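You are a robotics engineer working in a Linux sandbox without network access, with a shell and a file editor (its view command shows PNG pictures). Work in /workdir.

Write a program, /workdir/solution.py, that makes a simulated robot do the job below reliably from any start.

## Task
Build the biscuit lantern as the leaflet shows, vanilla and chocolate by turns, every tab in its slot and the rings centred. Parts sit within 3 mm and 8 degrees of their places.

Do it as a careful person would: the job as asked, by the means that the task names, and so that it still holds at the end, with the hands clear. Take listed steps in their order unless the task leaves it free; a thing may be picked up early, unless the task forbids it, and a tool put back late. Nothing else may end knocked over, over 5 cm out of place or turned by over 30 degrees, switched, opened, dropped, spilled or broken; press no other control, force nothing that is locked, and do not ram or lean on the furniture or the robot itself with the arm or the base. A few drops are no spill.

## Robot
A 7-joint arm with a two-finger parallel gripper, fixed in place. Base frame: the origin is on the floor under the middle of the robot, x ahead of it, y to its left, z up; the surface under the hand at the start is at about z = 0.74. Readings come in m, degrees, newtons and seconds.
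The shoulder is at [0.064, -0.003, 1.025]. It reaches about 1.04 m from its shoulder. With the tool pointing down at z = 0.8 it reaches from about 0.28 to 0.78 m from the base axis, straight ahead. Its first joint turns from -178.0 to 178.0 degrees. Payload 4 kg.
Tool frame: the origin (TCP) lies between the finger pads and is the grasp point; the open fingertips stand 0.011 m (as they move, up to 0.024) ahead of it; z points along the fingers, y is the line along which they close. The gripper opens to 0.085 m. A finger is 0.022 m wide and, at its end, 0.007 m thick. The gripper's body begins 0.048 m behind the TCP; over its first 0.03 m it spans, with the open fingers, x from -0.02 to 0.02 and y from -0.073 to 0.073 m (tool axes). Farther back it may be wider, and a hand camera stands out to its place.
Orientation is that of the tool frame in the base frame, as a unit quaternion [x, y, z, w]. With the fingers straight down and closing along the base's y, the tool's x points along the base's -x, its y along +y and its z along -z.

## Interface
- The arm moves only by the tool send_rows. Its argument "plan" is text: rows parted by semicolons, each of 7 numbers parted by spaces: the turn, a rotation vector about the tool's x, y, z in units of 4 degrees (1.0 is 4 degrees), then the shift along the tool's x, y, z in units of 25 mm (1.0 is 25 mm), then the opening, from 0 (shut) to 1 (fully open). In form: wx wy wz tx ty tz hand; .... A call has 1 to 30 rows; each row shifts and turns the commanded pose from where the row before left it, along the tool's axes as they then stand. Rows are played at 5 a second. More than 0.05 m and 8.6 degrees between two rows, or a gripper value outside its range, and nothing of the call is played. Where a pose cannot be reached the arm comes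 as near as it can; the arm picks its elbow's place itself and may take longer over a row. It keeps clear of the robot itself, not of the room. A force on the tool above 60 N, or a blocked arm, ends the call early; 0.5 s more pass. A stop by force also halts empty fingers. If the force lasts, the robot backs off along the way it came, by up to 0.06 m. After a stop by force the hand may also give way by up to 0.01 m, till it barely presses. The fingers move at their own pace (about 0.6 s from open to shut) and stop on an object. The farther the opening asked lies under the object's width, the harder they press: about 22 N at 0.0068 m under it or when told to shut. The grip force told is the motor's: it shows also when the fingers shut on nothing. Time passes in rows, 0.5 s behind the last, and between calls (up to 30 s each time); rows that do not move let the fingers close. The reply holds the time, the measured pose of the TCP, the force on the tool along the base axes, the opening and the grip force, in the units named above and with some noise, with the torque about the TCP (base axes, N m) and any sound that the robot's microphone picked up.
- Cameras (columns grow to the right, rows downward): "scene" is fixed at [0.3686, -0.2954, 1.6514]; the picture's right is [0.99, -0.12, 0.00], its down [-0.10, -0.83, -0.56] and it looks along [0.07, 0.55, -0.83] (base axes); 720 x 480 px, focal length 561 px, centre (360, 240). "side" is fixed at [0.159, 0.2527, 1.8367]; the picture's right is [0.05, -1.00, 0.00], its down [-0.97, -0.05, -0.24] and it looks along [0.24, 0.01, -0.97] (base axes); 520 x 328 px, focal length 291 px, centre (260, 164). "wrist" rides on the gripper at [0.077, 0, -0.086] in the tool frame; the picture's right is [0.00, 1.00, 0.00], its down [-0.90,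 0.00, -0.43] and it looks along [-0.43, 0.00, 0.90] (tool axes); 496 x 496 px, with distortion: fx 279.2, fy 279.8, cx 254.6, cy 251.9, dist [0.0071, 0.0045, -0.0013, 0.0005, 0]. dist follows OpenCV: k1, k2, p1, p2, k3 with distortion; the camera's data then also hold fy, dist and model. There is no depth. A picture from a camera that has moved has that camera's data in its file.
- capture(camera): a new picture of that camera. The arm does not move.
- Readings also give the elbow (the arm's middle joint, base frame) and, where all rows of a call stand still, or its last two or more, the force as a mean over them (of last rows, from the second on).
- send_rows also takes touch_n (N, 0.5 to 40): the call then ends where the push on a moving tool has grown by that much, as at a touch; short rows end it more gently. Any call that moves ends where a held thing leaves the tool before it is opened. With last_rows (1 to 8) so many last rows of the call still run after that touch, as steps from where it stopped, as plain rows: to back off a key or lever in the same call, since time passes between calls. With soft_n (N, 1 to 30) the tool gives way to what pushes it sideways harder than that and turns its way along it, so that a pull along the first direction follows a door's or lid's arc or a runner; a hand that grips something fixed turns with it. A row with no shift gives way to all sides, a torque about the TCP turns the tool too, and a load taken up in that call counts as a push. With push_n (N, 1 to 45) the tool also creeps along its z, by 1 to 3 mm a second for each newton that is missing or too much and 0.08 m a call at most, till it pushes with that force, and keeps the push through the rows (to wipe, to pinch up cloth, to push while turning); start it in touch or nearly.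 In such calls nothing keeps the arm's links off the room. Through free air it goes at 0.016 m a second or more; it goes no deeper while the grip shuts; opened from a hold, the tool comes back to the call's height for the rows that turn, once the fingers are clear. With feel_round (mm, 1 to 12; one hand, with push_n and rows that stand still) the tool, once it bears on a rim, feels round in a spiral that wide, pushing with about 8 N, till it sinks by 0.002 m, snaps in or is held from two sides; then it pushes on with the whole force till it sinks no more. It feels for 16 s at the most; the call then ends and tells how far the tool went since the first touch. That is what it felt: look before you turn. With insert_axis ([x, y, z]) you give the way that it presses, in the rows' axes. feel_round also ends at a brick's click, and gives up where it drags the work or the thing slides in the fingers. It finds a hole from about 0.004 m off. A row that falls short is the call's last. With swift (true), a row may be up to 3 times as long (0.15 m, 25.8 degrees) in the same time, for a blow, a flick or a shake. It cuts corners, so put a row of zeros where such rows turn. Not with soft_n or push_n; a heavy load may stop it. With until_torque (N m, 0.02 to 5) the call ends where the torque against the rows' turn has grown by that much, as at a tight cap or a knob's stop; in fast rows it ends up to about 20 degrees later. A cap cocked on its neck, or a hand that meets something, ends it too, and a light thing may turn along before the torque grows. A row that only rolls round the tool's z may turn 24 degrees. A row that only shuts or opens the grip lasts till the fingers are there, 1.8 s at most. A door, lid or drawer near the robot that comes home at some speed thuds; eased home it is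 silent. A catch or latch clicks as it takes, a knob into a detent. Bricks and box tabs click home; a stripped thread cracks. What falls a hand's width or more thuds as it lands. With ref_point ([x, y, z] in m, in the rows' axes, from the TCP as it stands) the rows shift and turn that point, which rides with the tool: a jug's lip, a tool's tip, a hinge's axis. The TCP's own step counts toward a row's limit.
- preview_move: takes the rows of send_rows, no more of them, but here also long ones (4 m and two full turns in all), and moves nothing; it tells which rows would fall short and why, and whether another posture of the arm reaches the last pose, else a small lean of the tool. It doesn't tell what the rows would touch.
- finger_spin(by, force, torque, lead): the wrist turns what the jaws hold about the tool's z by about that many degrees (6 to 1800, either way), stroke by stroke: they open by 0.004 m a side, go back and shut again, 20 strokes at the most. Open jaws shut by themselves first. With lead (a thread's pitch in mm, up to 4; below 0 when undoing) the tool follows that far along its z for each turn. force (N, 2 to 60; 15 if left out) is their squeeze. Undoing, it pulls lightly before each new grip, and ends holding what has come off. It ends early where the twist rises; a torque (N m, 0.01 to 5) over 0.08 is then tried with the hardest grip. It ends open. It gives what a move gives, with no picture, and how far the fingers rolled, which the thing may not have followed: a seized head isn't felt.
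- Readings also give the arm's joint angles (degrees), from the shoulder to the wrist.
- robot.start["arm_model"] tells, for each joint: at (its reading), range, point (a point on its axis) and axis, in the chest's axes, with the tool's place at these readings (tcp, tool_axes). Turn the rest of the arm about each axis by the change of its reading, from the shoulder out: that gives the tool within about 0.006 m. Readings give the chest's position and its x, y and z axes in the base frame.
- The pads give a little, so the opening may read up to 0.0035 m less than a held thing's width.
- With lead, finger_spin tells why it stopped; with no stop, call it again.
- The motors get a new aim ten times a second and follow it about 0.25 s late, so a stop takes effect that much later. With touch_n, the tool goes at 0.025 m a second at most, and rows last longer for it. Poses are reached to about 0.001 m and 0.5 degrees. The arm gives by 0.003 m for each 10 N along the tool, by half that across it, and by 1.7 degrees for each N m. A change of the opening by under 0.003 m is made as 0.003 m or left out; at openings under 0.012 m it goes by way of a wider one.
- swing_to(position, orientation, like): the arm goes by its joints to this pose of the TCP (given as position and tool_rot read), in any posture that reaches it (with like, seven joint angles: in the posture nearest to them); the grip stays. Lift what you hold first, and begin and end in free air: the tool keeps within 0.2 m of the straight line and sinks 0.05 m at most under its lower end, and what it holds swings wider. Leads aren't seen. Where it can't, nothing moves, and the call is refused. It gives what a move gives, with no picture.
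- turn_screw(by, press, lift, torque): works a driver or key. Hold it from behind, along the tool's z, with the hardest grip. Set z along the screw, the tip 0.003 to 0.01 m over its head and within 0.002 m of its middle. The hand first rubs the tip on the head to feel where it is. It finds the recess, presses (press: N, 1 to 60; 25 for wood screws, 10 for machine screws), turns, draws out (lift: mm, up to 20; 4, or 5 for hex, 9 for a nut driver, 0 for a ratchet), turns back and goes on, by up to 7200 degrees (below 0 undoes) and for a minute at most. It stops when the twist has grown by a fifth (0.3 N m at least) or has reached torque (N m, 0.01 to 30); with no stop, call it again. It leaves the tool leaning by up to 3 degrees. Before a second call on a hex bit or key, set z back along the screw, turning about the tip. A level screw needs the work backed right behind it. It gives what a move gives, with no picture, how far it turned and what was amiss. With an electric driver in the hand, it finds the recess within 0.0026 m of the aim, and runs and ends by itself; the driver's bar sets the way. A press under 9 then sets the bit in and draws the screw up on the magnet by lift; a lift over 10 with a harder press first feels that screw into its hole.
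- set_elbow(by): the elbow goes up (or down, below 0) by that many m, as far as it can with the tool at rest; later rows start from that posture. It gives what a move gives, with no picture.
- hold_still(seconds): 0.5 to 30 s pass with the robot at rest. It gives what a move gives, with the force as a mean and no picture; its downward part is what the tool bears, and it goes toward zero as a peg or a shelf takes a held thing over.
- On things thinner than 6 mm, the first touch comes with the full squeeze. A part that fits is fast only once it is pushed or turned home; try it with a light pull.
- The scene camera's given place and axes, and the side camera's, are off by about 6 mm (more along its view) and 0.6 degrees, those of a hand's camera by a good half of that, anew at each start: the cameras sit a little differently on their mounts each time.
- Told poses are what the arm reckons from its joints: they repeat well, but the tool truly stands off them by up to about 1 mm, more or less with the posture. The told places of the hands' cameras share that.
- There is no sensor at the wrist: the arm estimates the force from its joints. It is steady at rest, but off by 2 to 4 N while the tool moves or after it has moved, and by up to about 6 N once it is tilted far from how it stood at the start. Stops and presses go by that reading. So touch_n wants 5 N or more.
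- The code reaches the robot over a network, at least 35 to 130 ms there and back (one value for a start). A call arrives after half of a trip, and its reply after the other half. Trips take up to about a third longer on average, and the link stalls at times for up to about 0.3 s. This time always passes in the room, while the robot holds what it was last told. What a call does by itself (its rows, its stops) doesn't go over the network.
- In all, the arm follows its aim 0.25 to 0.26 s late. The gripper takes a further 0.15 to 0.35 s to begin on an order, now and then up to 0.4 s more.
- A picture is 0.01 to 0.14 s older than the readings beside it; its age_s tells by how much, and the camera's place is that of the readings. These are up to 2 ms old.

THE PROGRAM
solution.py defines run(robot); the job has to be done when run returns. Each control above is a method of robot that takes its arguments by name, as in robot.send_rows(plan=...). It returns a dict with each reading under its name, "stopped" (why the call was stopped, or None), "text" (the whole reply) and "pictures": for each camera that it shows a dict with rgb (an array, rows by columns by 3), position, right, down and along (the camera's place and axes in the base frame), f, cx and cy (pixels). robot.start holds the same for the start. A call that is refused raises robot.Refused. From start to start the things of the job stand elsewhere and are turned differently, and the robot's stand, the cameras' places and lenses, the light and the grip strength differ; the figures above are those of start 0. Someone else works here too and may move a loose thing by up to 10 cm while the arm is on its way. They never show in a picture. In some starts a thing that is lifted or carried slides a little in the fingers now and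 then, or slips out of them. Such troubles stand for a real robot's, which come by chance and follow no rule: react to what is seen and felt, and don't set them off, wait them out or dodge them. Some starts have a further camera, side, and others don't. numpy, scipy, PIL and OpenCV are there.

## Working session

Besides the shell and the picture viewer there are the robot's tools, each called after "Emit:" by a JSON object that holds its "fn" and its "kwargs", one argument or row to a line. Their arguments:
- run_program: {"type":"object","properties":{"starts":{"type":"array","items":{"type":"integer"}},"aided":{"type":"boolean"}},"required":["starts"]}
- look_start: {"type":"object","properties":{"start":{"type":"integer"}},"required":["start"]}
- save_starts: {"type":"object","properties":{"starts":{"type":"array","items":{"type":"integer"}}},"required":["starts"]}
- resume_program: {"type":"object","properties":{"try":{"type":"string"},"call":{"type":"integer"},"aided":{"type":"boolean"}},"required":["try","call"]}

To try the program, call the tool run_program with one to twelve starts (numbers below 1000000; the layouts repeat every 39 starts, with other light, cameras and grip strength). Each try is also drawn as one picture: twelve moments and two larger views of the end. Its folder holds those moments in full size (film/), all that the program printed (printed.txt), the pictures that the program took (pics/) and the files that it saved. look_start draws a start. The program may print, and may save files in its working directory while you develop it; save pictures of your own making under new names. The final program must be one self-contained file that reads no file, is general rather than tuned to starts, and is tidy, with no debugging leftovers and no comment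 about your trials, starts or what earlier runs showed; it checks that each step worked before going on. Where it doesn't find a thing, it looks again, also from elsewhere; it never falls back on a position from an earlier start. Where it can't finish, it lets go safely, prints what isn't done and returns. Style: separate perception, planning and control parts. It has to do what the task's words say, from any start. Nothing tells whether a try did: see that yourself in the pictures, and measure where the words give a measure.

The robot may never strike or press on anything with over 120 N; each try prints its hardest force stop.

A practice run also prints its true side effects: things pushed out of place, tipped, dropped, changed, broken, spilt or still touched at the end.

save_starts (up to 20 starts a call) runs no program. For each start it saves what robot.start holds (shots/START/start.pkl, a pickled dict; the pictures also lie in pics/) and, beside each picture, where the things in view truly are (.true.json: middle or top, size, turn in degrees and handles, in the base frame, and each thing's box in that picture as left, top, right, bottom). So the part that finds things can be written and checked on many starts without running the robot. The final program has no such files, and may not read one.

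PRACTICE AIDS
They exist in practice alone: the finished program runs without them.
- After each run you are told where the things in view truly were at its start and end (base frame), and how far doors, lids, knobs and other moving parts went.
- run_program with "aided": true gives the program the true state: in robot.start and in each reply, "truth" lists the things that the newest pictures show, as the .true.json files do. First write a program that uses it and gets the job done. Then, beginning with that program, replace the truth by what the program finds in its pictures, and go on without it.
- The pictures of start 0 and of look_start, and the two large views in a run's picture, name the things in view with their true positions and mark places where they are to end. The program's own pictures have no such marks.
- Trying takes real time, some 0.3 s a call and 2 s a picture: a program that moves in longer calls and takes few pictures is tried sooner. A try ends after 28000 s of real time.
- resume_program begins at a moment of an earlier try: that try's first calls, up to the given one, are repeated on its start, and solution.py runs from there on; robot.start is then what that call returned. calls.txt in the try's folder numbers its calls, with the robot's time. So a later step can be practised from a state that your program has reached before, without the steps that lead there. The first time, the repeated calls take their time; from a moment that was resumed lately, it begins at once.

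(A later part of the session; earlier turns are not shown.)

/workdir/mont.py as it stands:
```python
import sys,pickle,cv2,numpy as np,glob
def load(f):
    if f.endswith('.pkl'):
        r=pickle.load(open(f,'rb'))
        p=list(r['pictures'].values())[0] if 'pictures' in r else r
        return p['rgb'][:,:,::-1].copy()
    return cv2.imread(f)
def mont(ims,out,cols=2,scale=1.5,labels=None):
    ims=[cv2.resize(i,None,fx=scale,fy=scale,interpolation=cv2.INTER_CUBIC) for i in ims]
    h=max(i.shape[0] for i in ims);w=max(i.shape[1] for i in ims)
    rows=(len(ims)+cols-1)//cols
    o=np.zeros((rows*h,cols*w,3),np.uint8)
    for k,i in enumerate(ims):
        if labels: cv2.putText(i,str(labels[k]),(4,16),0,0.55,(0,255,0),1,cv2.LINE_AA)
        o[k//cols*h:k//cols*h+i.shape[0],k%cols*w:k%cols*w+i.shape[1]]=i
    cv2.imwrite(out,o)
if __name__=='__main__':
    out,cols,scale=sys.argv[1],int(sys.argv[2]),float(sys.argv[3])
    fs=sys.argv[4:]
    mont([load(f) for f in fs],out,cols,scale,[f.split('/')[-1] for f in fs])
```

```bash
cd /workdir && cat src/h*.py hook.py dev.py
```

```text
# ======================================================================================================================
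# The job
# ======================================================================================================================

ATTEMPTS = 9
PECKS = [(0, 0), (0, 1), (0, -1), (0, 0), (0.87, 0.5), (-0.87, -0.5), (0, 0), (-0.87, 0.5), (0.87, -0.5), (0, 2), (0, -2)]


class Failure(Exception):
    """The job cannot be finished."""


def leaflet_steps(scene):
    """The seats of the lantern, in the leaflet's order. The base's x axis points to the front."""
    base, (roof,) = scene.base, scene.loose(ROOF)
    slots = [turn(z=60 * k) @ shift(SLOT_RADIUS * MM) @ turn(z=90) for k in range(6)]
    seats = [Seat(CANDLE, base, shift(z=-BASE_THICKNESS * MM))]
    seats += [Seat(WINDOWS[FLAVOURS[k % 2]], base, slots[k]) for k in (0, 2, 4, 1, 3, 5)]
    seats += [Seat(ROOF, base, shift(z=(WINDOW_HEIGHT + ROOF_THICKNESS) * MM))]
    seats += [Seat(kind, roof, shift(z=(k + 1) * RING_THICKNESS * MM)) for k, kind in enumerate(RINGS)]
    seats += [Seat(LEAVES[FLAVOURS[1 - k % 2]], roof, slots[k]) for k in range(6)]
    return seats + [Seat(FINIAL, scene.loose(RINGS[-1])[0], turn(z=90), [roof])]


class Builder:
    """Does the job step by step, and checks each step by sight and touch."""

    def __init__(self, robot):
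        self.arm = Arm(robot)
        self.scene = Scene()
        self.kinematics = Kinematics(robot.start)
        eye = carry(inverse(self.arm.pose), robot.start["pictures"]["wrist"]["position"])
        self.planner = Planner(self.scene, self.kinematics, eye)
        self.seats = []
        self.move = None
        self.in_hand = None
        self.origin = None

    # Getting about

    def travel(self, goal):
        stops = self.planner.route(self.arm.angles, goal, self.arm.opening, self.move and self.move.part, self.in_hand)
        if stops is None:
            raise Mishap("there is no clear way for the hand")
        for stop in stops:
            self.swing(stop)

    def swing(self, goal):
        arrived = self.arm.swing(goal, self.kinematics.posture(goal))
        self.check_load()
        if not arrived:
            raise Mishap("the arm was stopped on its way")

    def look_from(self, poses):
        views = []
        for pose in poses:
            self.travel(pose)
            views.append(self.arm.look())
        return views

    def look_at(self, target, depth, tilts, *but):
        return self.look_from(self.planner.viewpoints(target, depth, tilts, self.arm.angles, self.arm.opening, *but))

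    # Finding things

    def sweep(self, azimuth, spread_):
        fan = self.planner.fan(azimuth, spread_)
        self.travel(fan[0])
        return [self.arm.look() for pose in fan if self.arm.swing(pose, self.kinematics.posture(pose))]

    def survey(self):
        """Finds the base, the rack, the leaflet and the loose parts, and calibrates the hand's camera on the base."""
        scene, arm, centre = self.scene, self.arm, self.kinematics.shoulder
        rough = Scene()
        seen = any(rough.find_base([view], centre, 0.8) for view in arm.overviews())
        azimuth = self.kinematics.azimuth((rough.base.pose if seen else arm.pose)[:3, 3])
        arm.line(raised(arm.aim, max(0.0, scene.table + 0.35 - arm.aim[2, 3])))
        arm.grip(FULL_OPENING)
        for width in (54, 108) if seen else (108,):
            views = self.sweep(azimuth, width)
            if scene.find_base(views, centre, 0.8) and scene.calibrate(arm.camera, views, False) and scene.find_rack(views):
                break
        else:
            raise Failure("the base and the rack were not found")
        scene.find_leaflet(views)
        close = self.look_at(scene.base.pose[:3, 3], 0.11, (25, -25, 25, -25, 0), *scene.lantern)
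        if not scene.calibrate(arm.camera, views + close, True):
            scene.find_base(close, scene.base.middle, 0.15)
            if not scene.calibrate(arm.camera, close, True):
                raise Failure("the base could not be measured")
        scene.find_rack(views)
        scene.base.pose = scene.plate.pose = nearest_alike(BASE, scene.base.pose, scene.rack.pose @ turn(z=-90))
        for part in scene.loose():
            if part not in scene.racked:
                scene.find(part, views, scene.base.middle, 0.52)

    def hunt(self, part):
        """Looks for a lost part near its leads, then all over the table."""
        scene = self.scene
        self.arm.grip(FULL_OPENING)
        for spot in part.leads[:3]:
            views = self.look_at(np.r_[spot[:2], scene.table + 0.02], 0.17, (0, 0, 15))
            if views and scene.find(part, views, spot, 0.2, True, SURE - 0.1):
                return
        part.leads = []
        views = self.sweep(self.kinematics.azimuth(scene.base.middle), 81)
        if not scene.find(part, views, scene.base.middle, 0.65, True):
            raise Mishap(f"the {part.kind.name} was not found")

    def find_lantern(self):
        """Looks for the lantern when it is not where it was."""
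        around = self.scene.base.pose[:3, 3]
        views = self.look_at(around, 0.24, (0, 15), *self.scene.lantern)
        if not self.scene.find_base(views, around, 0.2):
            raise Mishap("the base is out of sight")

    # Taking

    def choose(self, seat, failed):
        """The best move of any fitting part towards the seat: straight there, or to a socket to change the grip."""
        parts = self.scene.loose(seat.kind)
        for part in parts:
            if part.pose is None:
                self.hunt(part)
        moves = [move for part in parts if (move := self.planner.move(part, seat, failed))]
        if not moves:
            moves = [move for part in parts if (move := self.planner.detour(part, seat, failed))]
        if not moves:
            for part in parts:
                part.lose(part.middle)
            raise Mishap(f"there is no way to take the {seat.kind.name}")
        return min(moves, key=lambda move: move.cost)

    def confirm(self, part, views):
        """Adds a picture to the views and measures the part in them; gives up this attempt if it is not where it was."""
        before = part.pose
        views.append(self.arm.look())
        if not self.scene.track(part, views):
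            part.lose(part.middle)
            raise Mishap(f"the {part.kind.name} was not where it was seen")
        change = difference(part.pose @ shift(*part.shape.middle), before @ shift(*part.shape.middle))
        if np.linalg.norm(change[:3]) > 6 * MM or np.linalg.norm(change[3:]) > 14:
            raise Mishap(f"the {part.kind.name} has moved")

    def take(self, move, failed):
        arm, part, views = self.arm, move.part, []
        arm.grip(move.grip.approach_opening)
        self.travel(self.planner.lookout(move.pick, arm.opening))
        self.confirm(part, views)
        self.travel(backed(move.pick, HOVER))
        self.confirm(part, views)
        hover = backed(move.pick, HOVER)
        arm.settle(hover, hover, (1.5 * MM, 0.6 * MM), 4 * MM * hover[:3, 1])
        arm.feel(move.pick, 6 * MM)
        short = (move.pick[:3, 3] - arm.pose[:3, 3]) @ move.pick[:3, 2]
        if short < 3 * MM:
            if arm.stopped:
                arm.line(backed(arm.aim, 1.5 * MM))
            if part.kind.soft:
                arm.pinch(move.grip.width, move.grip.release_opening)
            else:
                arm.grip(0.0)
        if short >= 3 * MM or not self.holds(move.grip):
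            failed.append(move.pick)
            arm.grip(move.grip.approach_opening)
            arm.line(hover)
            raise Mishap(f"the fingers did not get hold of the {part.kind.name}")
        self.move, self.in_hand = move, inverse(move.grip.tool)
        self.origin = Seat(part.kind, Thing(part.kind, part.pose @ move.taken), np.eye(4))
        part.pose = None
        arm.line(raised(arm.aim, HOVER), 7 * MM)
        self.check_load()

    def holds(self, grip):
        return self.arm.squeeze > 0.5 and abs(self.arm.opening - grip.width) < 2.5 * MM + grip.width * 0.04

    def check_load(self):
        """Makes sure that a held part is still in the fingers, and looks for it if not."""
        if self.move is None:
            return
        if self.arm.stopped:
            self.arm.grip(self.arm.asked)
        if not self.holds(self.move.grip):
            part, last = self.move.part, carry(self.arm.pose @ self.in_hand, self.move.part.shape.middle)
            self.move = self.in_hand = None
            self.arm.line(raised(self.arm.aim, 30 * MM))
            part.lose(last)
            raise Mishap(f"the {part.kind.name} slipped out of the fingers")

    # Setting down

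    def tool_for(self, rise, offset=(0, 0)):
        return raised(self.move.goal @ shift(*offset), rise) @ inverse(self.in_hand)

    def height(self):
        """How far the held part is above its seat."""
        return (self.arm.pose @ self.in_hand)[2, 3] - self.move.goal[2, 3]

    def sight(self, with_seat):
        """Measures the held part, and its seat in the same picture so that the camera's errors cancel."""
        move, view = self.move, self.arm.look()
        in_hand, fit = self.scene.fit_held(move.part, self.in_hand, move.grip.width, view)
        if fit.support > 0.4:
            self.in_hand = in_hand
        held = [(move.part.shape, self.in_hand)]
        if with_seat and not self.scene.follow(move.seat, [view], held) and move.seat.host in self.scene.lantern:
            self.find_lantern()
            return False
        return True

    def approach(self):
        """Carries the part to just above its seat. The roof would hide its seat from there, so it halts to one side."""
        move = self.move
        aside = shift(-80 * MM if move.part.kind is ROOF else 0)
        for _ in range(3):
            rise = self.planner.entry(move.part, move.seat.pose)
            self.travel(self.tool_for(rise) @ aside)
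            before = self.tool_for(0)
            seen = self.sight(True)
            change = difference(self.tool_for(0), before)
            if seen and np.linalg.norm(change[:3]) < 5 * MM and np.linalg.norm(change[3:]) < 5:
                self.arm.line(self.tool_for(rise))
                self.arm.feel(self.tool_for(move.part.kind.depth + 3 * MM), 0.0)
                self.check_load()
                return
            move.set_down, cost = self.planner.set_down(move.part, move.seat, inverse(self.in_hand), move.grip.release_opening, -MM)
            if cost == NEVER:
                break
        raise Mishap(f"the {move.part.kind.name} cannot be seated as it is held")

    def insert(self):
        """Lowers the part gently into its seat; where it lands on a rim, lifts it and tries a little to one side.

        A lightly held part slides in the fingers before the arm feels it, so the camera tells how low it got.
        """
        arm, kind, goal = self.arm, self.move.part.kind, self.move.goal
        outward = goal[:3, 1] * np.sign(goal[:3, 1] @ (goal[:3, 3] - self.scene.base.middle) + MM)
        aside = 4 * MM * (outward if len(kind.alike) == 2 else np.array([1.0, 1.0, 0.0]))
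        for peck in PECKS:
            if peck == (0, 0) and not self.sight(kind is not ROOF):
                return False
            above = self.tool_for(kind.depth + 3 * MM, kind.play * peck)
            arm.settle(above, above @ self.in_hand, kind.play * 0.4, aside)
            self.check_load()
            arm.feel(raised(arm.aim, -0.5 * MM - self.height()), 0.04)
            self.check_load()
            if kind.depth:
                self.sight(False)
            if self.height() < 3.5 * MM:
                return True
            arm.line(raised(arm.aim, max(kind.depth - self.height(), 0) + 3 * MM), 5 * MM)
            self.check_load()
        return False

    def let_go(self):
        move, arm = self.move, self.arm
        move.part.pose = arm.pose @ self.in_hand
        self.move = self.in_hand = None
        arm.grip(move.grip.release_opening)
        arm.line(backed(arm.aim, HOVER), 8 * MM)

    def put_back(self):
        """Returns a held part to where it was taken from, or else sets it down as low as it goes."""
        move = self.move
        move.seat, move.set_down = self.origin, np.eye(4)
        try:
            self.travel(self.tool_for(HOVER))
        except Mishap:
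            if self.move is None:
                return
        self.arm.feel(raised(self.arm.aim, self.origin.pose[2, 3] - MM - (self.arm.pose @ self.in_hand)[2, 3]), 20 * MM)
        self.let_go()

    def inspect(self, part, seat):
        """Whether the part sits in its seat, by a picture from where the hand is or else by two more."""
        views = [self.arm.look()]
        self.scene.follow(seat, views)
        if self.scene.seated(part, seat, views):
            return True
        part.pose = seat.pose if part.pose is None else part.pose
        self.arm.grip(FULL_OPENING)
        views = self.look_at(carry(seat.pose, part.shape.middle), 0.1, (0, 20), part)
        self.scene.follow(seat, views)
        return self.scene.seated(part, seat, views)

    # The steps

    def fill(self, seat):
        failed = []
        for _ in range(ATTEMPTS):
            try:
                move = self.choose(seat, failed)
                self.take(move, failed)
                self.approach()
                if not self.insert():
                    raise Mishap(f"the {seat.kind.name} does not go into its seat")
                self.let_go()
                if move.seat is seat and self.inspect(move.part, seat):
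                    seat.part = move.part
                    self.scene.lantern.append(move.part)
                    return
            except Mishap as mishap:
                print(f"Trying again: {mishap}.")
                if self.move:
                    self.put_back()
        raise Failure(f"the {seat.kind.name} could not be put in its place")

    def review(self, seats, depth):
        """Looks at filled seats from two sides, and frees those whose part is not in place."""
        self.arm.grip(FULL_OPENING)
        middle = np.mean([carry(seat.pose, seat.kind.shape.middle) for seat in seats], 0)
        views = self.look_at(middle, depth, (0, 0), *self.scene.lantern)
        if not self.scene.follow(seats[0], views):
            self.find_lantern()
        for seat in seats:
            if not self.scene.seated(seat.part, seat, views) and not self.inspect(seat.part, seat):
                self.scene.lantern.remove(seat.part)
                seat.part = None
        return all(seat.part for seat in seats)

    def centre_roof(self, roof, windows):
        """Sets the roof's seat where its slots best meet the windows' upper tabs as they truly stand."""
        top, back = (0, 0, WINDOW_HEIGHT * MM), inverse(self.scene.base.pose)
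        errors = [seat.local[:3, 1] * (seat.local[:3, 1] @ (carry(back @ seat.part.pose, top) - carry(seat.local, top)))
                  for seat in windows]
        roof.local = shift(*(2 * np.mean(errors, 0)[:2]), roof.local[2, 3])

    def complete(self, seats, depth):
        for _ in range(3):
            for seat in seats:
                if seat.part is None:
                    self.fill(seat)
            if self.review(seats, depth):
                return
        raise Failure("parts do not stay in their places")

    def build(self):
        self.survey()
        self.seats = leaflet_steps(self.scene)
        self.complete(self.seats[:7], 0.11)
        self.centre_roof(self.seats[7], self.seats[1:7])
        self.fill(self.seats[7])
        self.complete(self.seats[8:], 0.11)

    def withdraw(self):
        """Lets go of anything held and takes the hand clear of the work."""
        if self.move:
            self.put_back()
        self.arm.line(raised(self.arm.aim, 20 * MM))


def run(robot):
    builder = Builder(robot)
    try:
        builder.build()
    except (Failure, Mishap, robot.Refused) as trouble:
        missing = [seat.kind.name for seat in builder.seats if seat.part is None]
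        print(f"Not done: {trouble}. Not in place: {', '.join(missing) or 'all parts'}.")
    builder.withdraw()


# ---- development hooks (not part of the program)
import pickle as _pk, time as _tm, traceback as _tb, builtins as _bi, os as _os
np.set_printoptions(precision=2, suppress=True, linewidth=200)
_G = {'n': 0, 'clock': 0, 'log': None, 'cap': 0, 'B': None, 'rec': []}
def _log(*a):
    if _G['log'] is None: _G['log'] = open(_G.get('logname', 'log.txt'), 'w')
    _bi.print('%3d %4.0f' % (_G['n'], _G['clock']), *[str(x).replace('np.float64', '').replace('np.float32', '') for x in a], file=_G['log'], flush=True)
def print(*a):
    _log('>>', *a); _bi.print(_G['n'], *a)
def _sh(p): return None if p is None else '%s y%.1f t%.1f' % ((p[:3, 3]*1e3).round(1), bearing(p[:3, 0]), tilt_of(p))
def _d(a, b): return ' '.join('%.1f' % x for x in difference(a, b)*([1e3]*3+[1]*3)).join('[]')
def _l(a, b): return _d(inverse(b)@a, np.eye(4))
def _tr(th, pose):
    T = _G.get('truth')
    if not T or pose is None: return ''
    T = T['things'] if isinstance(T, dict) else T
    key = th.kind.name.split()[-1].replace('finial', 'crescent|finial').replace('candle', 'candle|light'); m = carry(pose, th.shape.middle)
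    import re
    c = [t for t in T if re.search(key, t['name']) and 'centre' in t]
    if not c: return 'T?'
    t = min(c, key=lambda t: np.linalg.norm(t['centre']-m)); e = (m-t['centre'])*1e3
    return 'T%s y%.0f t%s' % ((e@levelled(pose)[:3, :3] if tilt_of(pose) < 30 and len(th.kind.alike) == 2 else e).round(1), wrap(bearing(pose[:3, 0])-t.get('yaw', 0), 360/len(th.kind.alike)), t.get('tilt'))
def _f(f): return '%.2f/%.2f' % (f.support, f.key)
class _Rec:
    def __init__(s, r): s.r = r; s.start = r.start; s.Refused = r.Refused
    def __getattr__(s, name):
        def f(**kw):
            try: o = getattr(s.r, name)(**kw)
            except s.r.Refused as e:
                _log('REFUSED', name, e); raise
            _G['n'] += 1; _G['clock'] = o.get('clock', _G['clock'])
            if o.get('truth') and name == 'capture': _G['truth'] = o['truth']
            if o.get('stopped'): _log('   stop', name, o['stopped'][:75], o['contact_force'], o['grip_width'], o['grasp_force'])
            for k in o:
                if k not in _G.setdefault('keys', set()) or 'sound' in k: _G['keys'].add(k); k not in s.start and k not in ('text', 'truth', 'taken', 'mean force') and 'allow' not in k and _log('   key', k, str(o[k])[:80])
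            return o
        return f
def _wrap(cls, name, after):
    f = getattr(cls, name)
    def g(self, *a, **k):
        t = _tm.process_time(); pre = a[0].pose if a and isinstance(a[0], (Thing, Seat)) else None
        r = f(self, *a, **k); after(self, r, pre, _tm.process_time()-t, *a, **k); return r
    setattr(cls, name, g)
_look = Arm.look
def _look2(self):
    pic = self.robot.capture(camera='wrist')['pictures']['wrist']; B = _G['B']
    v = View(pic, self.camera, self.pose, self.opening); v.n = _G['n']
    _pk.dump(dict(pic={k: x for k, x in pic.items() if k != 'rgb'}, jpg=cv2.imencode('.png', pic['rgb'])[1] if _os.path.exists('/workdir/KEEP') else None, tool=self.pose, opening=self.opening, corr=self.camera.correction,
                  truth=_G.get('truth'), casts=self.camera.casts, things=[t.pose for t in B.scene.things], table=B.scene.table, in_hand=B.in_hand,
                  lantern=[B.scene.things.index(t) for t in B.scene.lantern], load=B.move and B.scene.things.index(B.move.part)), open('v%04d.pkl' % v.n, 'wb'))
    return v
Arm.look = _look2
_fit = Scene.fit
def _fit2(self, *a, **k):
    r = _fit(self, *a, **k); _G.setdefault('fits', []).append(r[1]); _G['fits'] = _G['fits'][-4:]; return r
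Scene.fit = _fit2
def _fs(n): return ' '.join(_f(f) for f in _G.pop('fits')[-n:])
_conf = Evidence.confidence
def _conf2(self, p, f):
    c = _conf(self, p, f); _G.setdefault('conf', []).append((round(c, 2), round(float(f.support), 2))); return c
Evidence.confidence = _conf2
def _pc():
    c = _G.pop('conf', []); return c[:1]+sorted(c[1:])[::-1][:2]
_fg = Scene.fit_group
def _fg2(self, *a, **k):
    r = _fg(self, *a, **k); _G['gfit'] = r[1]; return r
Scene.fit_group = _fg2
_wrap(Scene, 'track', lambda s, r, pre, t, th, v: _log(' track', r, _fs(4), _pc(), _l(th.pose, pre), _tr(th, th.pose)))
_wrap(Scene, 'find', lambda s, r, pre, t, th, *a: _log(' find', th.kind.name, _sh(th.pose), _pc(), '%.1fs' % t))
_wrap(Scene, 'find_base', lambda s, r, pre, t, *a: _log(' base', r, _sh(s.base.pose), _pc()))
_wrap(Scene, 'calibrate', lambda s, r, pre, t, c, *a: _log(' calib', r, _d(c.correction, np.eye(4)), _sh(s.base.pose)))
_wrap(Scene, 'find_rack', lambda s, r, pre, t, *a: _log(' rack', r, _sh(s.rack.pose)))
_wrap(Scene, 'follow', lambda s, r, pre, t, seat, *a: _log(' follow', r, _f(_G['gfit']), _l(seat.pose, pre), _tr(seat.host, seat.host.pose)))
_wrap(Scene, 'seated', lambda s, r, pre, t, p, seat, v: _log(' seated', p.kind.name, r, _fs(2), p.pose is not None and _l(p.pose, seat.pose), _tr(p, p.pose)))
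_wrap(Scene, 'fit_held', lambda s, r, pre, t, p, ih, w, v: _log(' held', _f(r[1]), _d(r[0], ih), 'dent %.1f' % ((r[1].values[6]+DENT)*1e3), '%.1fs' % t, _tr(p, v.tool@r[0])))
_wrap(Builder, 'choose', lambda s, r, pre, t, seat, f: _log('CHOOSE', seat.kind.name, _sh(r.part.pose), 'w%.0f' % (r.grip.width*1e3), 'cost %.1f' % r.cost, 'lean %.0f/%.0f' % (180-tilt_of(r.pick), 180-tilt_of(r.goal@r.grip.tool)),
      s.kinematics.posture(r.pick)[3:].astype(int), s.kinematics.posture(r.goal@r.grip.tool)[3:].astype(int), '' if r.seat is seat else 'DETOUR', '%.1fs' % t))
_wrap(Planner, 'route', lambda s, r, pre, t, *a: (r is None or len(r) > 1 or t > 1) and _log(' route', r and [round(p[2, 3], 3) for p in r], '%.1fs' % t))
_wrap(Arm, 'settle', lambda s, r, pre, t, goal, gauge, *a: _log(' settle', _l(s.pose@inverse(goal)@gauge, gauge)))
_wrap(Arm, 'feel', lambda s, r, pre, t, goal, *a: _log(' feel', r, 'left %.1f' % (1e3*((s.pose@_G['B'].in_hand)[2, 3]-_G['B'].move.goal[2, 3])) if _G['B'].move else _d(s.pose, goal)))
_wrap(Arm, 'grip', lambda s, r, pre, t, o: _G.setdefault('g', []).append('%.1f>%.1f/%.1f' % (o*1e3, s.opening*1e3, s.squeeze)) or o == 0 and _log(' shut', _G.pop('g')[-1]))
_pinch = Arm.pinch
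def _pinch2(self, *a):
    _G['g'] = []; r = _pinch(self, *a); _log(' pinch', *_G['g'][::2]); return r
Arm.pinch = _pinch2
_cl = Builder.check_load
def _cl2(self):
    if self.move and abs(self.arm.squeeze-_G.get('sq', 0)) > 1.5: _G['sq'] = self.arm.squeeze; _log('   load %.1f/%.1f' % (self.arm.opening*1e3, self.arm.squeeze))
    _cl(self)
Builder.check_load = _cl2
_wrap(Arm, 'swing', lambda s, r, pre, t, goal, post: (not r or np.abs(s.angles-post).max() > 4) and _log(' swing', r, s.angles, post))
_fill = Builder.fill
def _fill2(self, seat):
    S = self.scene
    _pk.dump(dict(things=[t.pose for t in S.things], table=S.table, lantern=[S.things.index(t) for t in S.lantern], corr=self.arm.camera.correction, casts=self.arm.camera.casts, n=_G['n'],
                  seats=[(x.local, x.part and S.things.index(x.part)) for x in self.seats], angles=self.arm.angles), open('state%04d.pkl' % _G['n'], 'wb'))
    _log('==== STEP', self.seats.index(seat), seat.kind.name); _fill(self, seat)
Builder.fill = _fill2
_init = Builder.__init__
def _init2(self, robot):
    _init(self, robot); _G['B'] = self
Builder.__init__ = _init2
def _restore(B, f):
    st = _pk.load(open(f, 'rb')); S = B.scene; B.seats = leaflet_steps(S)
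    for t, p in zip(S.things, st['things']): t.pose = p
    S.table = st['table']; S.lantern = [S.things[i] for i in st['lantern']]; B.arm.camera.correction = st['corr']; B.arm.camera.casts = st['casts']; _G['n'] = st['n']
    for x, (l, p) in zip(B.seats, st['seats']): x.local = l; x.part = p and S.things[p]
_run = run
def run(robot):
    t0 = _tm.time()
    if RESUME:
        n = int(RESUME.split('start')[1].split('/')[0]); st0 = _pk.load(open('/workdir/shots/%d/start.pkl' % (n % 39), 'rb'))
        class R2: pass
        r = _Rec(robot); r.start = dict(robot.start); r.start['arm_model'] = st0['arm_model']; r.start.setdefault('chest position', st0['chest position'])
        if 'position' not in r.start: r.start.update(robot.hold_still(seconds=0.5))
        r.start['pictures'] = dict(st0['pictures'], wrist=robot.capture(camera='wrist')['pictures']['wrist'])
        global leaflet_steps
        _steps = leaflet_steps
        def sv(self):
            global leaflet_steps
            _restore(self, '/workdir/runs/'+RESUME); seats = self.seats; leaflet_steps = lambda s: seats
        Builder.survey = sv
        _f2 = Builder.fill
        Builder.fill = lambda self, seat: seat.part or _f2(self, seat)
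    else: r = _Rec(robot)
    try: _run(r)
    except Exception: _log(_tb.format_exc()); raise
    _log('END real %.0f cpu %.0f' % (_tm.time()-t0, _tm.process_time()))
import glob,pickle,sys
for _f in sorted(glob.glob('/workdir/src/*.py')):
    exec(compile(open(_f).read(),_f,'exec'))
from mont import mont,load
np.set_printoptions(precision=3,suppress=True,linewidth=170)
def capview(f,cam=None):
    r=pickle.load(open(f,'rb'));st=r['state'];n,p=list(r['pictures'].items())[0]
    if n!='wrist': return View(p)
    return View(p,cam,frame(st['position'],Rotation.from_quat(st['tool_rot']).as_matrix()),st['grip_width'])
def overlay(view,items,scale=3,crop=True,blockers=(),reach=2,pad=20,gamma=0.75):
    im=cv2.resize((255*(view.rgb[:,:,::-1]/255)**gamma).astype(np.uint8),None,fx=scale,fy=scale,interpolation=cv2.INTER_CUBIC)
    allp=[]
    for shape,pose in items:
        s=Sighting(view,shape,pose,list(blockers),reach)
        if not s.count: continue
        allp.append(s.expected)
        for p,o,w,rim in zip(s.expected,s.offset,s.weight,s.rim):
            q=((p+.5)*scale-.5)
            cv2.circle(im,(int(q[0]*16),int(q[1]*16)),14,(0,255,0) if abs(o)<1 and w>.15 else (255,0,255),-1,cv2.LINE_AA,4)
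    if crop and allp:
        p=np.vstack(allp);a=np.maximum((p.min(0)-pad)*scale,0).astype(int);b=((p.max(0)+pad)*scale).astype(int)
        im=im[a[1]:b[1],a[0]:b[0]]
    return im.copy()
def rectify(view,pose,hx,hy,res=0.2,grid=5,gamma=0.8):
    """picture of the plane z=0 of pose, x right, y up; mm grid"""
    gx=np.arange(-hx,hx,res)+res/2;gy=-(np.arange(-hy,hy,res)+res/2)
    X,Y=np.meshgrid(gx,gy);P=carry(pose,np.stack([X,Y,0*X],-1)*MM)
    im=np.ascontiguousarray((255*(sample(view.rgb,view.project(P))[:,:,::-1]/255)**gamma).astype(np.uint8))
    if grid:
        for x in np.arange(-(hx//grid)*grid,hx,grid):
            for y in np.arange(-(hy//grid)*grid,hy,grid):
                cv2.circle(im,(int(round((x+hx)/res-.5)),int(round((hy-y)/res-.5))),2 if x==0 or y==0 else 1,(0,255,0) if x%10==0 and y%10==0 else (255,255,0),-1)
    return im
def hexshape(a=62,r=48.25,L=27.2,W=8.3,hole=19.55,h=12,col='chocolate'):
    slots=[carry(turn(z=60*k),at_height(rectangle(r-W/2,r+W/2,-L/2,L/2),0))[:,:2] for k in range(6)]
    out=carry(turn(z=30),at_height(circle(a/np.cos(np.pi/6),6),0))[:,:2]
    return Shape([prism(out,-h,0,slots+[circle(hole)])],col)
def calib(run,ids,B0,h=12):
    cam=Camera();V=[capview('runs/%s/cap_%03d.pkl'%(run,i),cam) for i in ids];S=hexshape(h=h)
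    def subj(x):
        cam.correction=nudged(np.eye(4),x[:6]);B=nudged(B0,x[6:12])
        return [(v,S,B,[]) for v in V]
    f=align(subj,[.005,.005,.015,.5,.5,.5,.01,.01,.005,.2,.2,5],[20,14,10,6,4,3,2,2])
    k=np.array([1e3]*3+[1]*3+[1e3]*3+[1]*3)
    print(f.values*k,np.sqrt(np.diag(f.covariance))*k,round(f.support,3),f.count)
    subj(f.values);return cam,nudged(B0,f.values[6:12]),V

def falsecol(v):
    c=v.colours;o=np.zeros(v.rgb.shape,np.float32)+v.rgb.mean(2,keepdims=True)*0.25
    for k,col in (('white',(255,255,255)),('blue',(255,80,0)),('chocolate',(255,0,255)),('vanilla',(0,255,0)),('gold',(0,220,255)),('red',(0,0,255))):
        o=o*(1-c[k][...,None])+c[k][...,None]*np.array(col)
    return o.astype(np.uint8)
def _sh(p): return None if p is None else '%s y%.1f t%.1f' % ((p[:3, 3]*1e3).round(1), bearing(p[:3, 0]), tilt_of(p))
def dd(a, b): return (difference(a, b)*([1e3]*3+[1]*3)).round(1)
def ld(a, b): return dd(inverse(b)@a, np.eye(4))
def rdir(run): return glob.glob('/workdir/runs/%s*'%run)[0]
def recall(run,n,cam=None):
    """view and scene as they were at call n"""
    d=rdir(run);r=pickle.load(open('%s/v%04d.pkl'%(d,n),'rb'))
    k=sorted(glob.glob(d+'/v*.pkl')).index('%s/v%04d.pkl'%(d,n))
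    fs=sorted(glob.glob(d+'/pics/*_wrist.png'),key=lambda f:int(f.split('/')[-1].split('_')[0]))
    fs=fs[len(fs)-len(glob.glob(d+'/v*.pkl')):] if r.get('jpg') is None else None
    pic=dict(r['pic'],rgb=(cv2.imread(fs[k]) if fs else cv2.imdecode(r['jpg'],1))[:,:,::-1])
    if cam is None: cam=Camera();cam.correction=r['corr'];cam.casts=list(r['casts'])
    v=View(pic,cam,r['tool'],r['opening']);S=Scene();S.table=r['table']
    for t,p in zip(S.things,r['things']): t.pose=p
    S.lantern=[S.things[i] for i in r['lantern']];v.in_hand=r['in_hand'];v.load=r['load'] and S.things[r['load']]
    return v,S
def drawn(v,items,scale=1.4,blockers=None):
    im=cv2.resize((255*(v.rgb[:,:,::-1]/255)**.75).astype(np.uint8),None,fx=scale,fy=scale,interpolation=cv2.INTER_CUBIC)
    for i,(shape,pose) in enumerate(items):
        s=Sighting(v,shape,pose,v.hand()+[b for j,b in enumerate(items) if j!=i],2)
        if s.count:
            for p,o,w in zip(s.expected,s.offset,s.weight):
                q=((p+.5)*scale-.5);cv2.circle(im,(int(q[0]*16),int(q[1]*16)),9,(0,255,0) if abs(o)<1 and w>.15 else (255,0,255),-1,cv2.LINE_AA,4)
    return im
```

```bash
cd /workdir && cat t_sh3.py t_tr.py t_h.py t_h2.py t_r.py t_p.py sv.py && tail -n 75 runs/016_start3/log.txt | grep -v ' key ' | cut -c1-200
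```

```text
from pf import *
def grp(run,ns,kind):
    V=[recall(run,n) for n in ns];v,S=V[-1];th=[t for t in S.things if t.kind is kind][0]
    pose=v.tool@S.fit_held(th,v.in_hand,v.opening,v)[0] if v.load is th else S.refine(th,th.pose,[x[0] for x in V])[0]
    return [pose,kind.shape.colour,[(x,s.blockers(x,[t for t in s.things if t.kind is kind][0])) for x,s in V]]
if sys.argv[1]=='c':
    def b(p,c):
        fl=lathe([(p['f0'],p['h']),(p['f1'],p['fz']),(p['f2'],p['ft'])],12)
        return Shape([lathe([(p['r0'],0),(p['r'],p['c']),(p['r'],p['h'])],32),fl],c,patches=[('gold',fl)])
    O=[grp('016_start4',(39,41),CANDLE),grp('016_start3',(40,42),CANDLE),grp('013_start1',(40,42),CANDLE),grp('016_start4',(49,),CANDLE),grp('016_start4',(56,59),CANDLE)][:4]
    p=pfit(b,dict(r0=17,r=18.2,c=1.5,h=31.5,f0=2.2,f1=4.1,fz=37.5,f2=1.3,ft=47),dict(r0=.5,c=.5,h=.4,f0=.4,f1=.3,fz=.6,f2=.3,ft=.6,r=.1),O,spread(1,.3,.01,1),4)
else:
    def b(p,c):
        R,zc,r,zi=16,p['zc'],p['ri'],p['zi'];d=zi-zc;y=(R*R-r*r+d*d)/(2*d);a=np.degrees(np.arcsin(y/R));bb=np.degrees(np.arcsin((y-d)/r))
        outer,inner=np.radians(np.linspace(-90,a,14)),np.radians(np.linspace(bb,-90,12)[1:]);b.a=(a,bb)
        half=np.vstack([np.c_[R*np.cos(outer),zc+R*np.sin(outer)],np.c_[r*np.cos(inner),zi+r*np.sin(inner)]])
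        return Shape([lathe([(p['p0'],-p['L']),(p['p'],p['pc']-p['L']),(p['p'],0)],12),lathe([(p['c0'],0),(p['c1'],p['z1']),(p['c2'],p['z2'])]),slab(mirrored(half.round(3)),p['t'])],c,MM)
    O=[grp('016_start4',(514,516),FINIAL),grp('016_start3',(561,563),FINIAL),grp('016_start3',(574,576),FINIAL),grp('016_start3',(459,462,464),FINIAL),grp('016_start3',(633,),FINIAL),grp('016_start3',(622,),FINIAL),grp('016_start4',(526,),FINIAL),grp('016_start4',(486,490,492),FINIAL)]
    p=pfit(b,dict(zc=29.5,ri=11.7,zi=34.9,p0=3,L=16,p=4.1,pc=1.5,c0=9,c1=9,z1=10,c2=7,z2=14.5,t=6.3),dict(zc=.3,ri=.3,zi=.3,p0=.4,L=.5,p=.2,pc=.5,c0=.3,c1=.3,z1=1,c2=.6,z2=.5,t=.2),O,spread(1,1,2,2),4);b(p,'gold');print(b.a)
    for o in O: print(_sh(o[0]))
ims=[]
for P,c,vs in O[:8]:
    v=vs[-1][0];sh=b(p,c);x,y=(v.project(carry(P,sh.middle)[None])[0]*2.4+400).astype(int);ims.append(np.pad(drawn(v,[(sh,P)],2.4),((400,400),(400,400),(0,0)))[y-170:y+170,x-170:x+170].copy())
pickle.dump(ims,open('/tmp/%s.pkl'%sys.argv[1],'wb'))
from dev import *
import re
# re-run the last-view test of every track in some runs
for run in sys.argv[1:]:
    name=None;out={}
    for l in open(rdir(run)+'/log.txt'):
        if 'CHOOSE' in l: name=re.search(r'CHOOSE (.*?) \[',l).group(1);at=np.array(list(map(float,re.search(r'\[(.*?)\]',l).group(1).split())))*MM;vs=[]
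        if ' track ' in l:
            n=int(l.split()[0]);v,S=recall(run,n);th=min((t for t in S.known() if t.kind.name==name),key=lambda t:np.linalg.norm(t.pose[:3,3]-at));vs.append(v)
            pose,_=S.refine(th,th.pose,vs);_,fit=S.fit(th,pose,[v],spread(.5,.5,.5,.5),(2,));E=Evidence(th.kind,[v],S.known(th))
            out.setdefault(name,[]).append((round(E.confidence(pose,fit),2),round(float(fit.support),2),round(float(fit.outline),2),round(float(E.score([pose])[0]),2),n,round(distance(pose,th.pose)*1e3)))
    for k,o in out.items():
        o=sorted(o)
        if o[0][0]<0.68: print(run,k,*[x for x in o[:4] if x[0]<0.68])
from pf import *
from dev import _sh
W=WINDOWS['vanilla']
def attempt(view,bl,shape,start,unsure,reaches,sq=0.82):
    def posed(x): return nudged(np.eye(4),x)@np.diag([1,sq+x[6],1,1])@start
    fit=align(lambda x:[(view,shape,view.tool@posed(x),bl)],np.array(unsure)*([MM]*3+[1]*4),reaches)
    return nudged(np.eye(4),fit.values)@start,fit,posed(fit.values)
if __name__=='__main__':
  ims=[]
  for n in (136,138,143,190,195,239,242):
    v,S=recall('012',n);bl=v.hand();p=inverse(W.grips[0].tool)
    q,f,full=attempt(v,bl,W.shape,p,(1.5,.6,1.5,.7,1.5,.7,.1),(5,3,2,2))
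    print(n,dd(q,p),f.values[6].round(2),'sup %.2f key %.2f'%(f.support,f.key))
    im=cv2.resize((255*(v.rgb[:,:,::-1]/255)**.7).astype(np.uint8),None,fx=4,fy=4,interpolation=cv2.INTER_CUBIC)
    s=Sighting(v,W.shape,v.tool@full,bl,2)
    for pp,o,w in zip(s.expected,s.offset,s.weight):
        qq=((pp+.5)*4-.5);cv2.circle(im,(int(qq[0]*16),int(qq[1]*16)),18,(0,255,0) if abs(o)<1 and w>.15 else (255,0,255),-1,cv2.LINE_AA,4)
    ims.append(im[200*4:385*4,230*4:276*4].copy())
  mont(ims,'v/a.png',7,1,None)
from t_h import *
import time
rng=np.random.default_rng(0)
def slide(v,bl,full,d0,reaches):
    def posed(x): d=d0+x;return nudged(np.eye(4),[d[0]*MM,0,d[1]*MM,0,d[2],0])
    f=align(lambda x:[(v,W.shape,v.tool@posed(x)@full,bl)],(4,4,6),reaches)
    return d0+f.values,f
for n in (136,138,143,190,195,239,242):
    v,S=recall('012',n);bl=v.hand();p=inverse(W.grips[0].tool)
    q,f,full=attempt(v,bl,W.shape,p,(1.5,.6,1.5,.7,1.5,.7,.1),(5,3,2,2));f=slide(v,bl,full,np.zeros(3),(3,2))[1]
    res=[];t=time.time();loc=[]
    for k in range(150):
        d=rng.normal(0,1,3)*[4,6,8]
        e,g=slide(v,bl,full,d,(14,8,4,2));res.append((g.key,g.support,*e))
        if k<60: e,g=slide(v,bl,full,d,(4,2));loc.append((g.key,*e))
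    res=np.array(res);ok=(np.abs(res[:,2])<2)&(np.abs(res[:,3])<2.5);loc=np.array(loc);lb=(np.abs(loc[:,1])>2)|(np.abs(loc[:,2])>2.5)
    bad=res[~ok];bad=bad[np.argsort(-bad[:,0])]
    print(n,'true %.2f'%(f.key),'hit',ok.sum(),res[ok][:,:2].max(0),'bad',bad[0].round(2),bad[1].round(2),'local bad',np.percentile(loc[lb,0],[50,90,100]).round(2))
from t_s import *
for n in map(int,sys.argv[1:]):
    cam,V=survey(n);S=Scene();C=np.array([.06,0,0.]);t=time.time()
    st=truth.start(n);ok=[]
    for name,p in st['pictures'].items():
        S0=Scene();ok.append((name,S0.find_base([View(p)],C,.8) and S0.base.pose[:2,3]))
    print(n,ok,round(time.time()-t,1))
    print(S.find_base(V,C,.8),S.calibrate(cam,V,False),show(S.base.pose),S.find_rack(V),show(S.rack.pose),round(time.time()-t,1))
    S.find_leaflet(V);print('leaflet',show(inverse(S.rack.pose)@S.leaflet.pose),round(time.time()-t,1))
    for th in S.parts[12:]:
        r=S.search(th,V,S.base.middle,.55)
        if r: th.pose=r[0][1]
        print('  ',th.kind.name,show(th.pose) if r else None,[(round(s,2),*(p[:2,3]*1e3).astype(int).tolist()) for s,p in r][:3],round(time.time()-t,1))
    pickle.dump((cam.correction,[(t.kind.name,t.pose) for t in S.things]),open('sv%d.pkl'%n,'wb'))
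from t_s import *
for n in map(int,sys.argv[1:]):
    corr,T=pickle.load(open('sv%d.pkl'%n,'rb'));S=Scene()
    used=set()
    for t in S.things:
        for i,(k,p) in enumerate(T):
            if k==t.kind.name and i not in used: t.pose=p;used.add(i);break
    S.base.pose=S.plate.pose=nearest_alike(BASE,S.base.pose,S.rack.pose@turn(z=-90))
    K=Kinematics(truth.start(n));P=Planner(S,K,np.array([.077,0,-.086]));seats=leaflet_steps(S)
    for seat in seats:
        t=time.time();ms=[m for p in S.loose(seat.kind) if (m:=P.move(p,seat))]
        if not ms: print(n,seat.kind.name,'NONE',round(time.time()-t,1));p=S.loose(seat.kind)[0]
        else:
            m=min(ms,key=lambda m:m.cost);p=m.part;t1=time.time()-t;t=time.time()
            pick=m.pick;p.pose=None;r=P.route(K.posture(raised(pick,HOVER)),raised(m.goal,P.entry(p,m.goal))@m.grip.tool,m.grip.width,p,inverse(m.grip.tool))
            print(n,seat.kind.name,'w%.0f cost %.1f lean %.0f/%.0f'%(m.grip.width*1e3,m.cost,180-tilt_of(pick),180-tilt_of(m.goal@m.grip.tool)),K.posture(pick)[3:].astype(int),K.posture(m.goal@m.grip.tool)[3:].astype(int),'entry %.0f'%(P.entry(p,m.goal)*1e3),r and [round(q[2,3],2).item() for q in r],'%.1f+%.1fs'%(t1,time.time()-t))
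        p.pose=seat.pose;S.lantern.append(p)
from dev import *
# python3 sv.py run scale cols [raw] [crop=x0,y0,x1,y1] n1 n2 ...
run,scale,cols=sys.argv[1],float(sys.argv[2]),int(sys.argv[3]);ims=[];lab=[];raw=False;c=(0,0,496,496)
for a in sys.argv[4:]:
    if a=='raw': raw=True;continue
    if a=='ov': raw=False;continue
    if a.startswith('crop'): c=list(map(int,a[5:].split(',')));continue
    v,S=recall(run,int(a));items=[(t.shape,t.pose) for t in S.known() if t.shape.colour and t.kind is not LEAFLET]
    if v.load: items.append((v.load.shape,v.tool@v.in_hand))
    im=drawn(v,[] if raw else items,scale);ims.append(im[int(c[1]*scale):int(c[3]*scale),int(c[0]*scale):int(c[2]*scale)].copy());lab.append(a)
mont(ims,'v/a.png',cols,1,lab)
645 1137  held 0.75/0.75 [0.7 0.5 -0.6 -0.3 0.2 0.1] dent 0.3 0.7s T?
647 1139  held 0.72/0.71 [-0.5 -0.4 0.4 0.1 -2.0 0.2] dent 0.4 0.6s T?
647 1139  follow True 0.92/0.92 [0.3 -0.3 -0.0 0.0 0.0 0.0] T?
650 1143  settle [0.1 0.2 0.1 0.1 -0.0 -0.2]
651 1144    stop send_rows stopped in row 5: the force on the tool changed by as much as was asked; th [1.0, -0.9, 2.2] 0.0315 32.1
651 1144  feel False left 16.9
652 1145  shut 0.0>31.5/31.9
653 1145  held 0.73/0.71 [-0.2 0.2 0.1 -0.0 -0.4 0.0] dent 0.5 0.5s T?
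655 1148  settle [-0.0 -0.1 0.3 0.0 -0.0 -0.2]
656 1149    stop send_rows stopped in row 5: the force on the tool changed by as much as was asked; th [0.6, -0.9, 2.7] 0.0315 31.5
656 1149  feel False left 17.0
657 1150  shut 0.0>31.5/31.2
658 1150  held 0.75/0.73 [-0.1 0.2 0.1 -0.1 -0.4 0.1] dent 0.4 0.6s T?
661 1154  settle [-0.0 0.1 -0.2 0.0 0.1 0.3]
662 1155    stop send_rows stopped in row 5: the force on the tool changed by as much as was asked; th [1.5, -0.6, 1.5] 0.0315 32.0
662 1155  feel False left 16.9
663 1156  shut 0.0>31.5/31.4
664 1156  held 0.76/0.75 [-0.6 -0.1 0.6 0.1 -1.0 0.1] dent 0.4 0.6s T?
666 1158  held 0.75/0.74 [0.1 0.0 -0.3 0.1 -0.1 -0.0] dent 0.4 0.7s T?
666 1158  follow True 0.89/0.89 [-0.4 0.2 0.2 0.0 -0.0 0.0] T?
667 1159  settle [0.5 -0.0 0.0 -0.3 0.1 -0.2]
668 1161    stop send_rows stopped in row 5: the force on the tool changed by as much as was asked; th [0.0, 1.8, 1.7] 0.0315 32.0
668 1161  feel False left 17.0
669 1162  shut 0.0>31.5/31.8
670 1162  held 0.73/0.70 [0.5 0.2 0.4 -0.1 0.3 0.1] dent 0.4 0.6s T?
675 1168  settle [0.3 0.3 -0.0 -0.1 0.2 0.2]
676 1169    stop send_rows stopped in row 5: the force on the tool changed by as much as was asked; th [0.1, -0.5, 1.9] 0.0315 32.2
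676 1169  feel False left 16.3
677 1170  shut 0.0>31.5/32.0
678 1170  held 0.78/0.78 [-0.6 0.1 0.2 0.0 -0.4 0.1] dent 0.4 0.6s T?
682 1175  settle [0.1 -0.1 -0.6 0.2 -0.2 0.2]
683 1176    stop send_rows stopped in row 5: the force on the tool changed by as much as was asked; th [0.8, -0.5, 2.0] 0.0315 31.7
683 1176  feel False left 16.6
684 1177  shut 0.0>31.5/32.2
685 1177  held 0.74/0.72 [-0.1 -0.0 0.1 0.1 -0.1 -0.1] dent 0.2 0.6s T?
687 1180  settle [-0.2 0.1 0.3 -0.2 0.1 -0.4]
688 1181    stop send_rows stopped in row 5: the force on the tool changed by as much as was asked; th [0.9, -0.9, 1.2] 0.0315 32.5
688 1181  feel False left 16.5
689 1182  shut 0.0>31.5/32.0
690 1182  held 0.75/0.74 [0.3 -0.1 0.2 0.1 0.1 0.1] dent 0.2 0.6s T?
695 1188  settle [-0.1 0.3 0.3 0.3 0.0 0.3]
696 1190    stop send_rows stopped in row 5: the force on the tool changed by as much as was asked; th [0.9, 0.0, 1.8] 0.0315 31.6
696 1190  feel False left 16.3
697 1190  shut 0.0>31.5/32.2
698 1190  held 0.73/0.70 [0.2 -0.0 -0.3 0.0 0.2 0.1] dent 0.2 0.6s T?
699 1192 >> Trying again: the finial does not go into its seat.
699 1192  route [(1.061), (0.821)] 0.4s
702 1204  feel True left 0.2
704 1207 >> Trying again: there is no way to take the finial.
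711 1226  find finial [649.4  82.4 748.9] y-152.5 t78.9 [(0.53, 0.54), (0.78, 0.8), (0.53, 0.51)] 1.5s
711 1226 CHOOSE finial [649.4  82.4 748.9] y-152.5 t78.9 w32 cost 12.3 lean 39/40 [76 45 60 58] [ 130   92   12 -107]  2.2s
714 1233  track True 0.45/0.48 0.80/0.81 0.80/0.81 0.80/0.81 [(0.75, 0.8)] [-0.1 -0.5 -1.0 0.6 0.3 0.1] T?
716 1234  track True 0.77/0.77 0.75/0.76 [(0.72, 0.75)] [0.3 0.3 0.7 -0.5 0.2 -0.5] T?
717 1235  settle [-0.1 -0.4 -0.1 -0.0 0.1 0.0]
718 1238  feel True [-0.2 0.3 0.6 0.1 0.0 -0.0]
719 1240  shut 0.0>32.0/31.9
720 1242 REFUSED swing_to it found no way there; nothing moved
720 1242  swing False [30.8 54.4  0.5 77.7 44.5 62.  62.1] [ 64.55   5.78  -0.   126.76  54.57  15.27 -68.72]
720 1242 >> Trying again: the arm was stopped on its way.
722 1247  feel True left 0.2
724 1250 CHOOSE finial [649.2  82.3 748.9] y28.0 t78.9 w32 cost 12.1 lean 39/40 [78 46 59 58] [ 130   92   12 -107]  0.4s
727 1254  track True 0.80/0.81 0.79/0.80 [(0.75, 0.79)] [-0.0 0.3 -1.2 -0.8 0.6 0.5] T?
729 1256  track True 0.76/0.77 0.75/0.77 [(0.73, 0.75)] [-0.4 -0.4 1.3 0.6 -0.3 -0.5] T?
730 1257  settle [0.5 0.1 -0.4 0.1 -0.1 0.2]
731 1260  feel True [-0.5 -0.2 -0.2 -0.2 0.1 -0.3]
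732 1262  shut 0.0>32.0/32.4
733 1264 REFUSED swing_to it found no way there; nothing moved
733 1264  swing False [30.8 54.5  0.4 77.6 44.8 62.3 61.8] [ 64.55   5.78  -0.   126.76  54.57  15.27 -68.72]
733 1264 >> Trying again: the arm was stopped on its way.
735 1270    stop send_rows stopped in row 19: the force on the tool changed by as much as was asked; t [2.0, -0.5, -0.6] 0.032 31.6
735 1270  feel False left -0.2
737 1272 >> Trying again: there is no way to take the finial.
737 1272 >> Not done: the finial could not be put in its place. Not in place: finial.
738 1275 END real 1363 cpu 157
```

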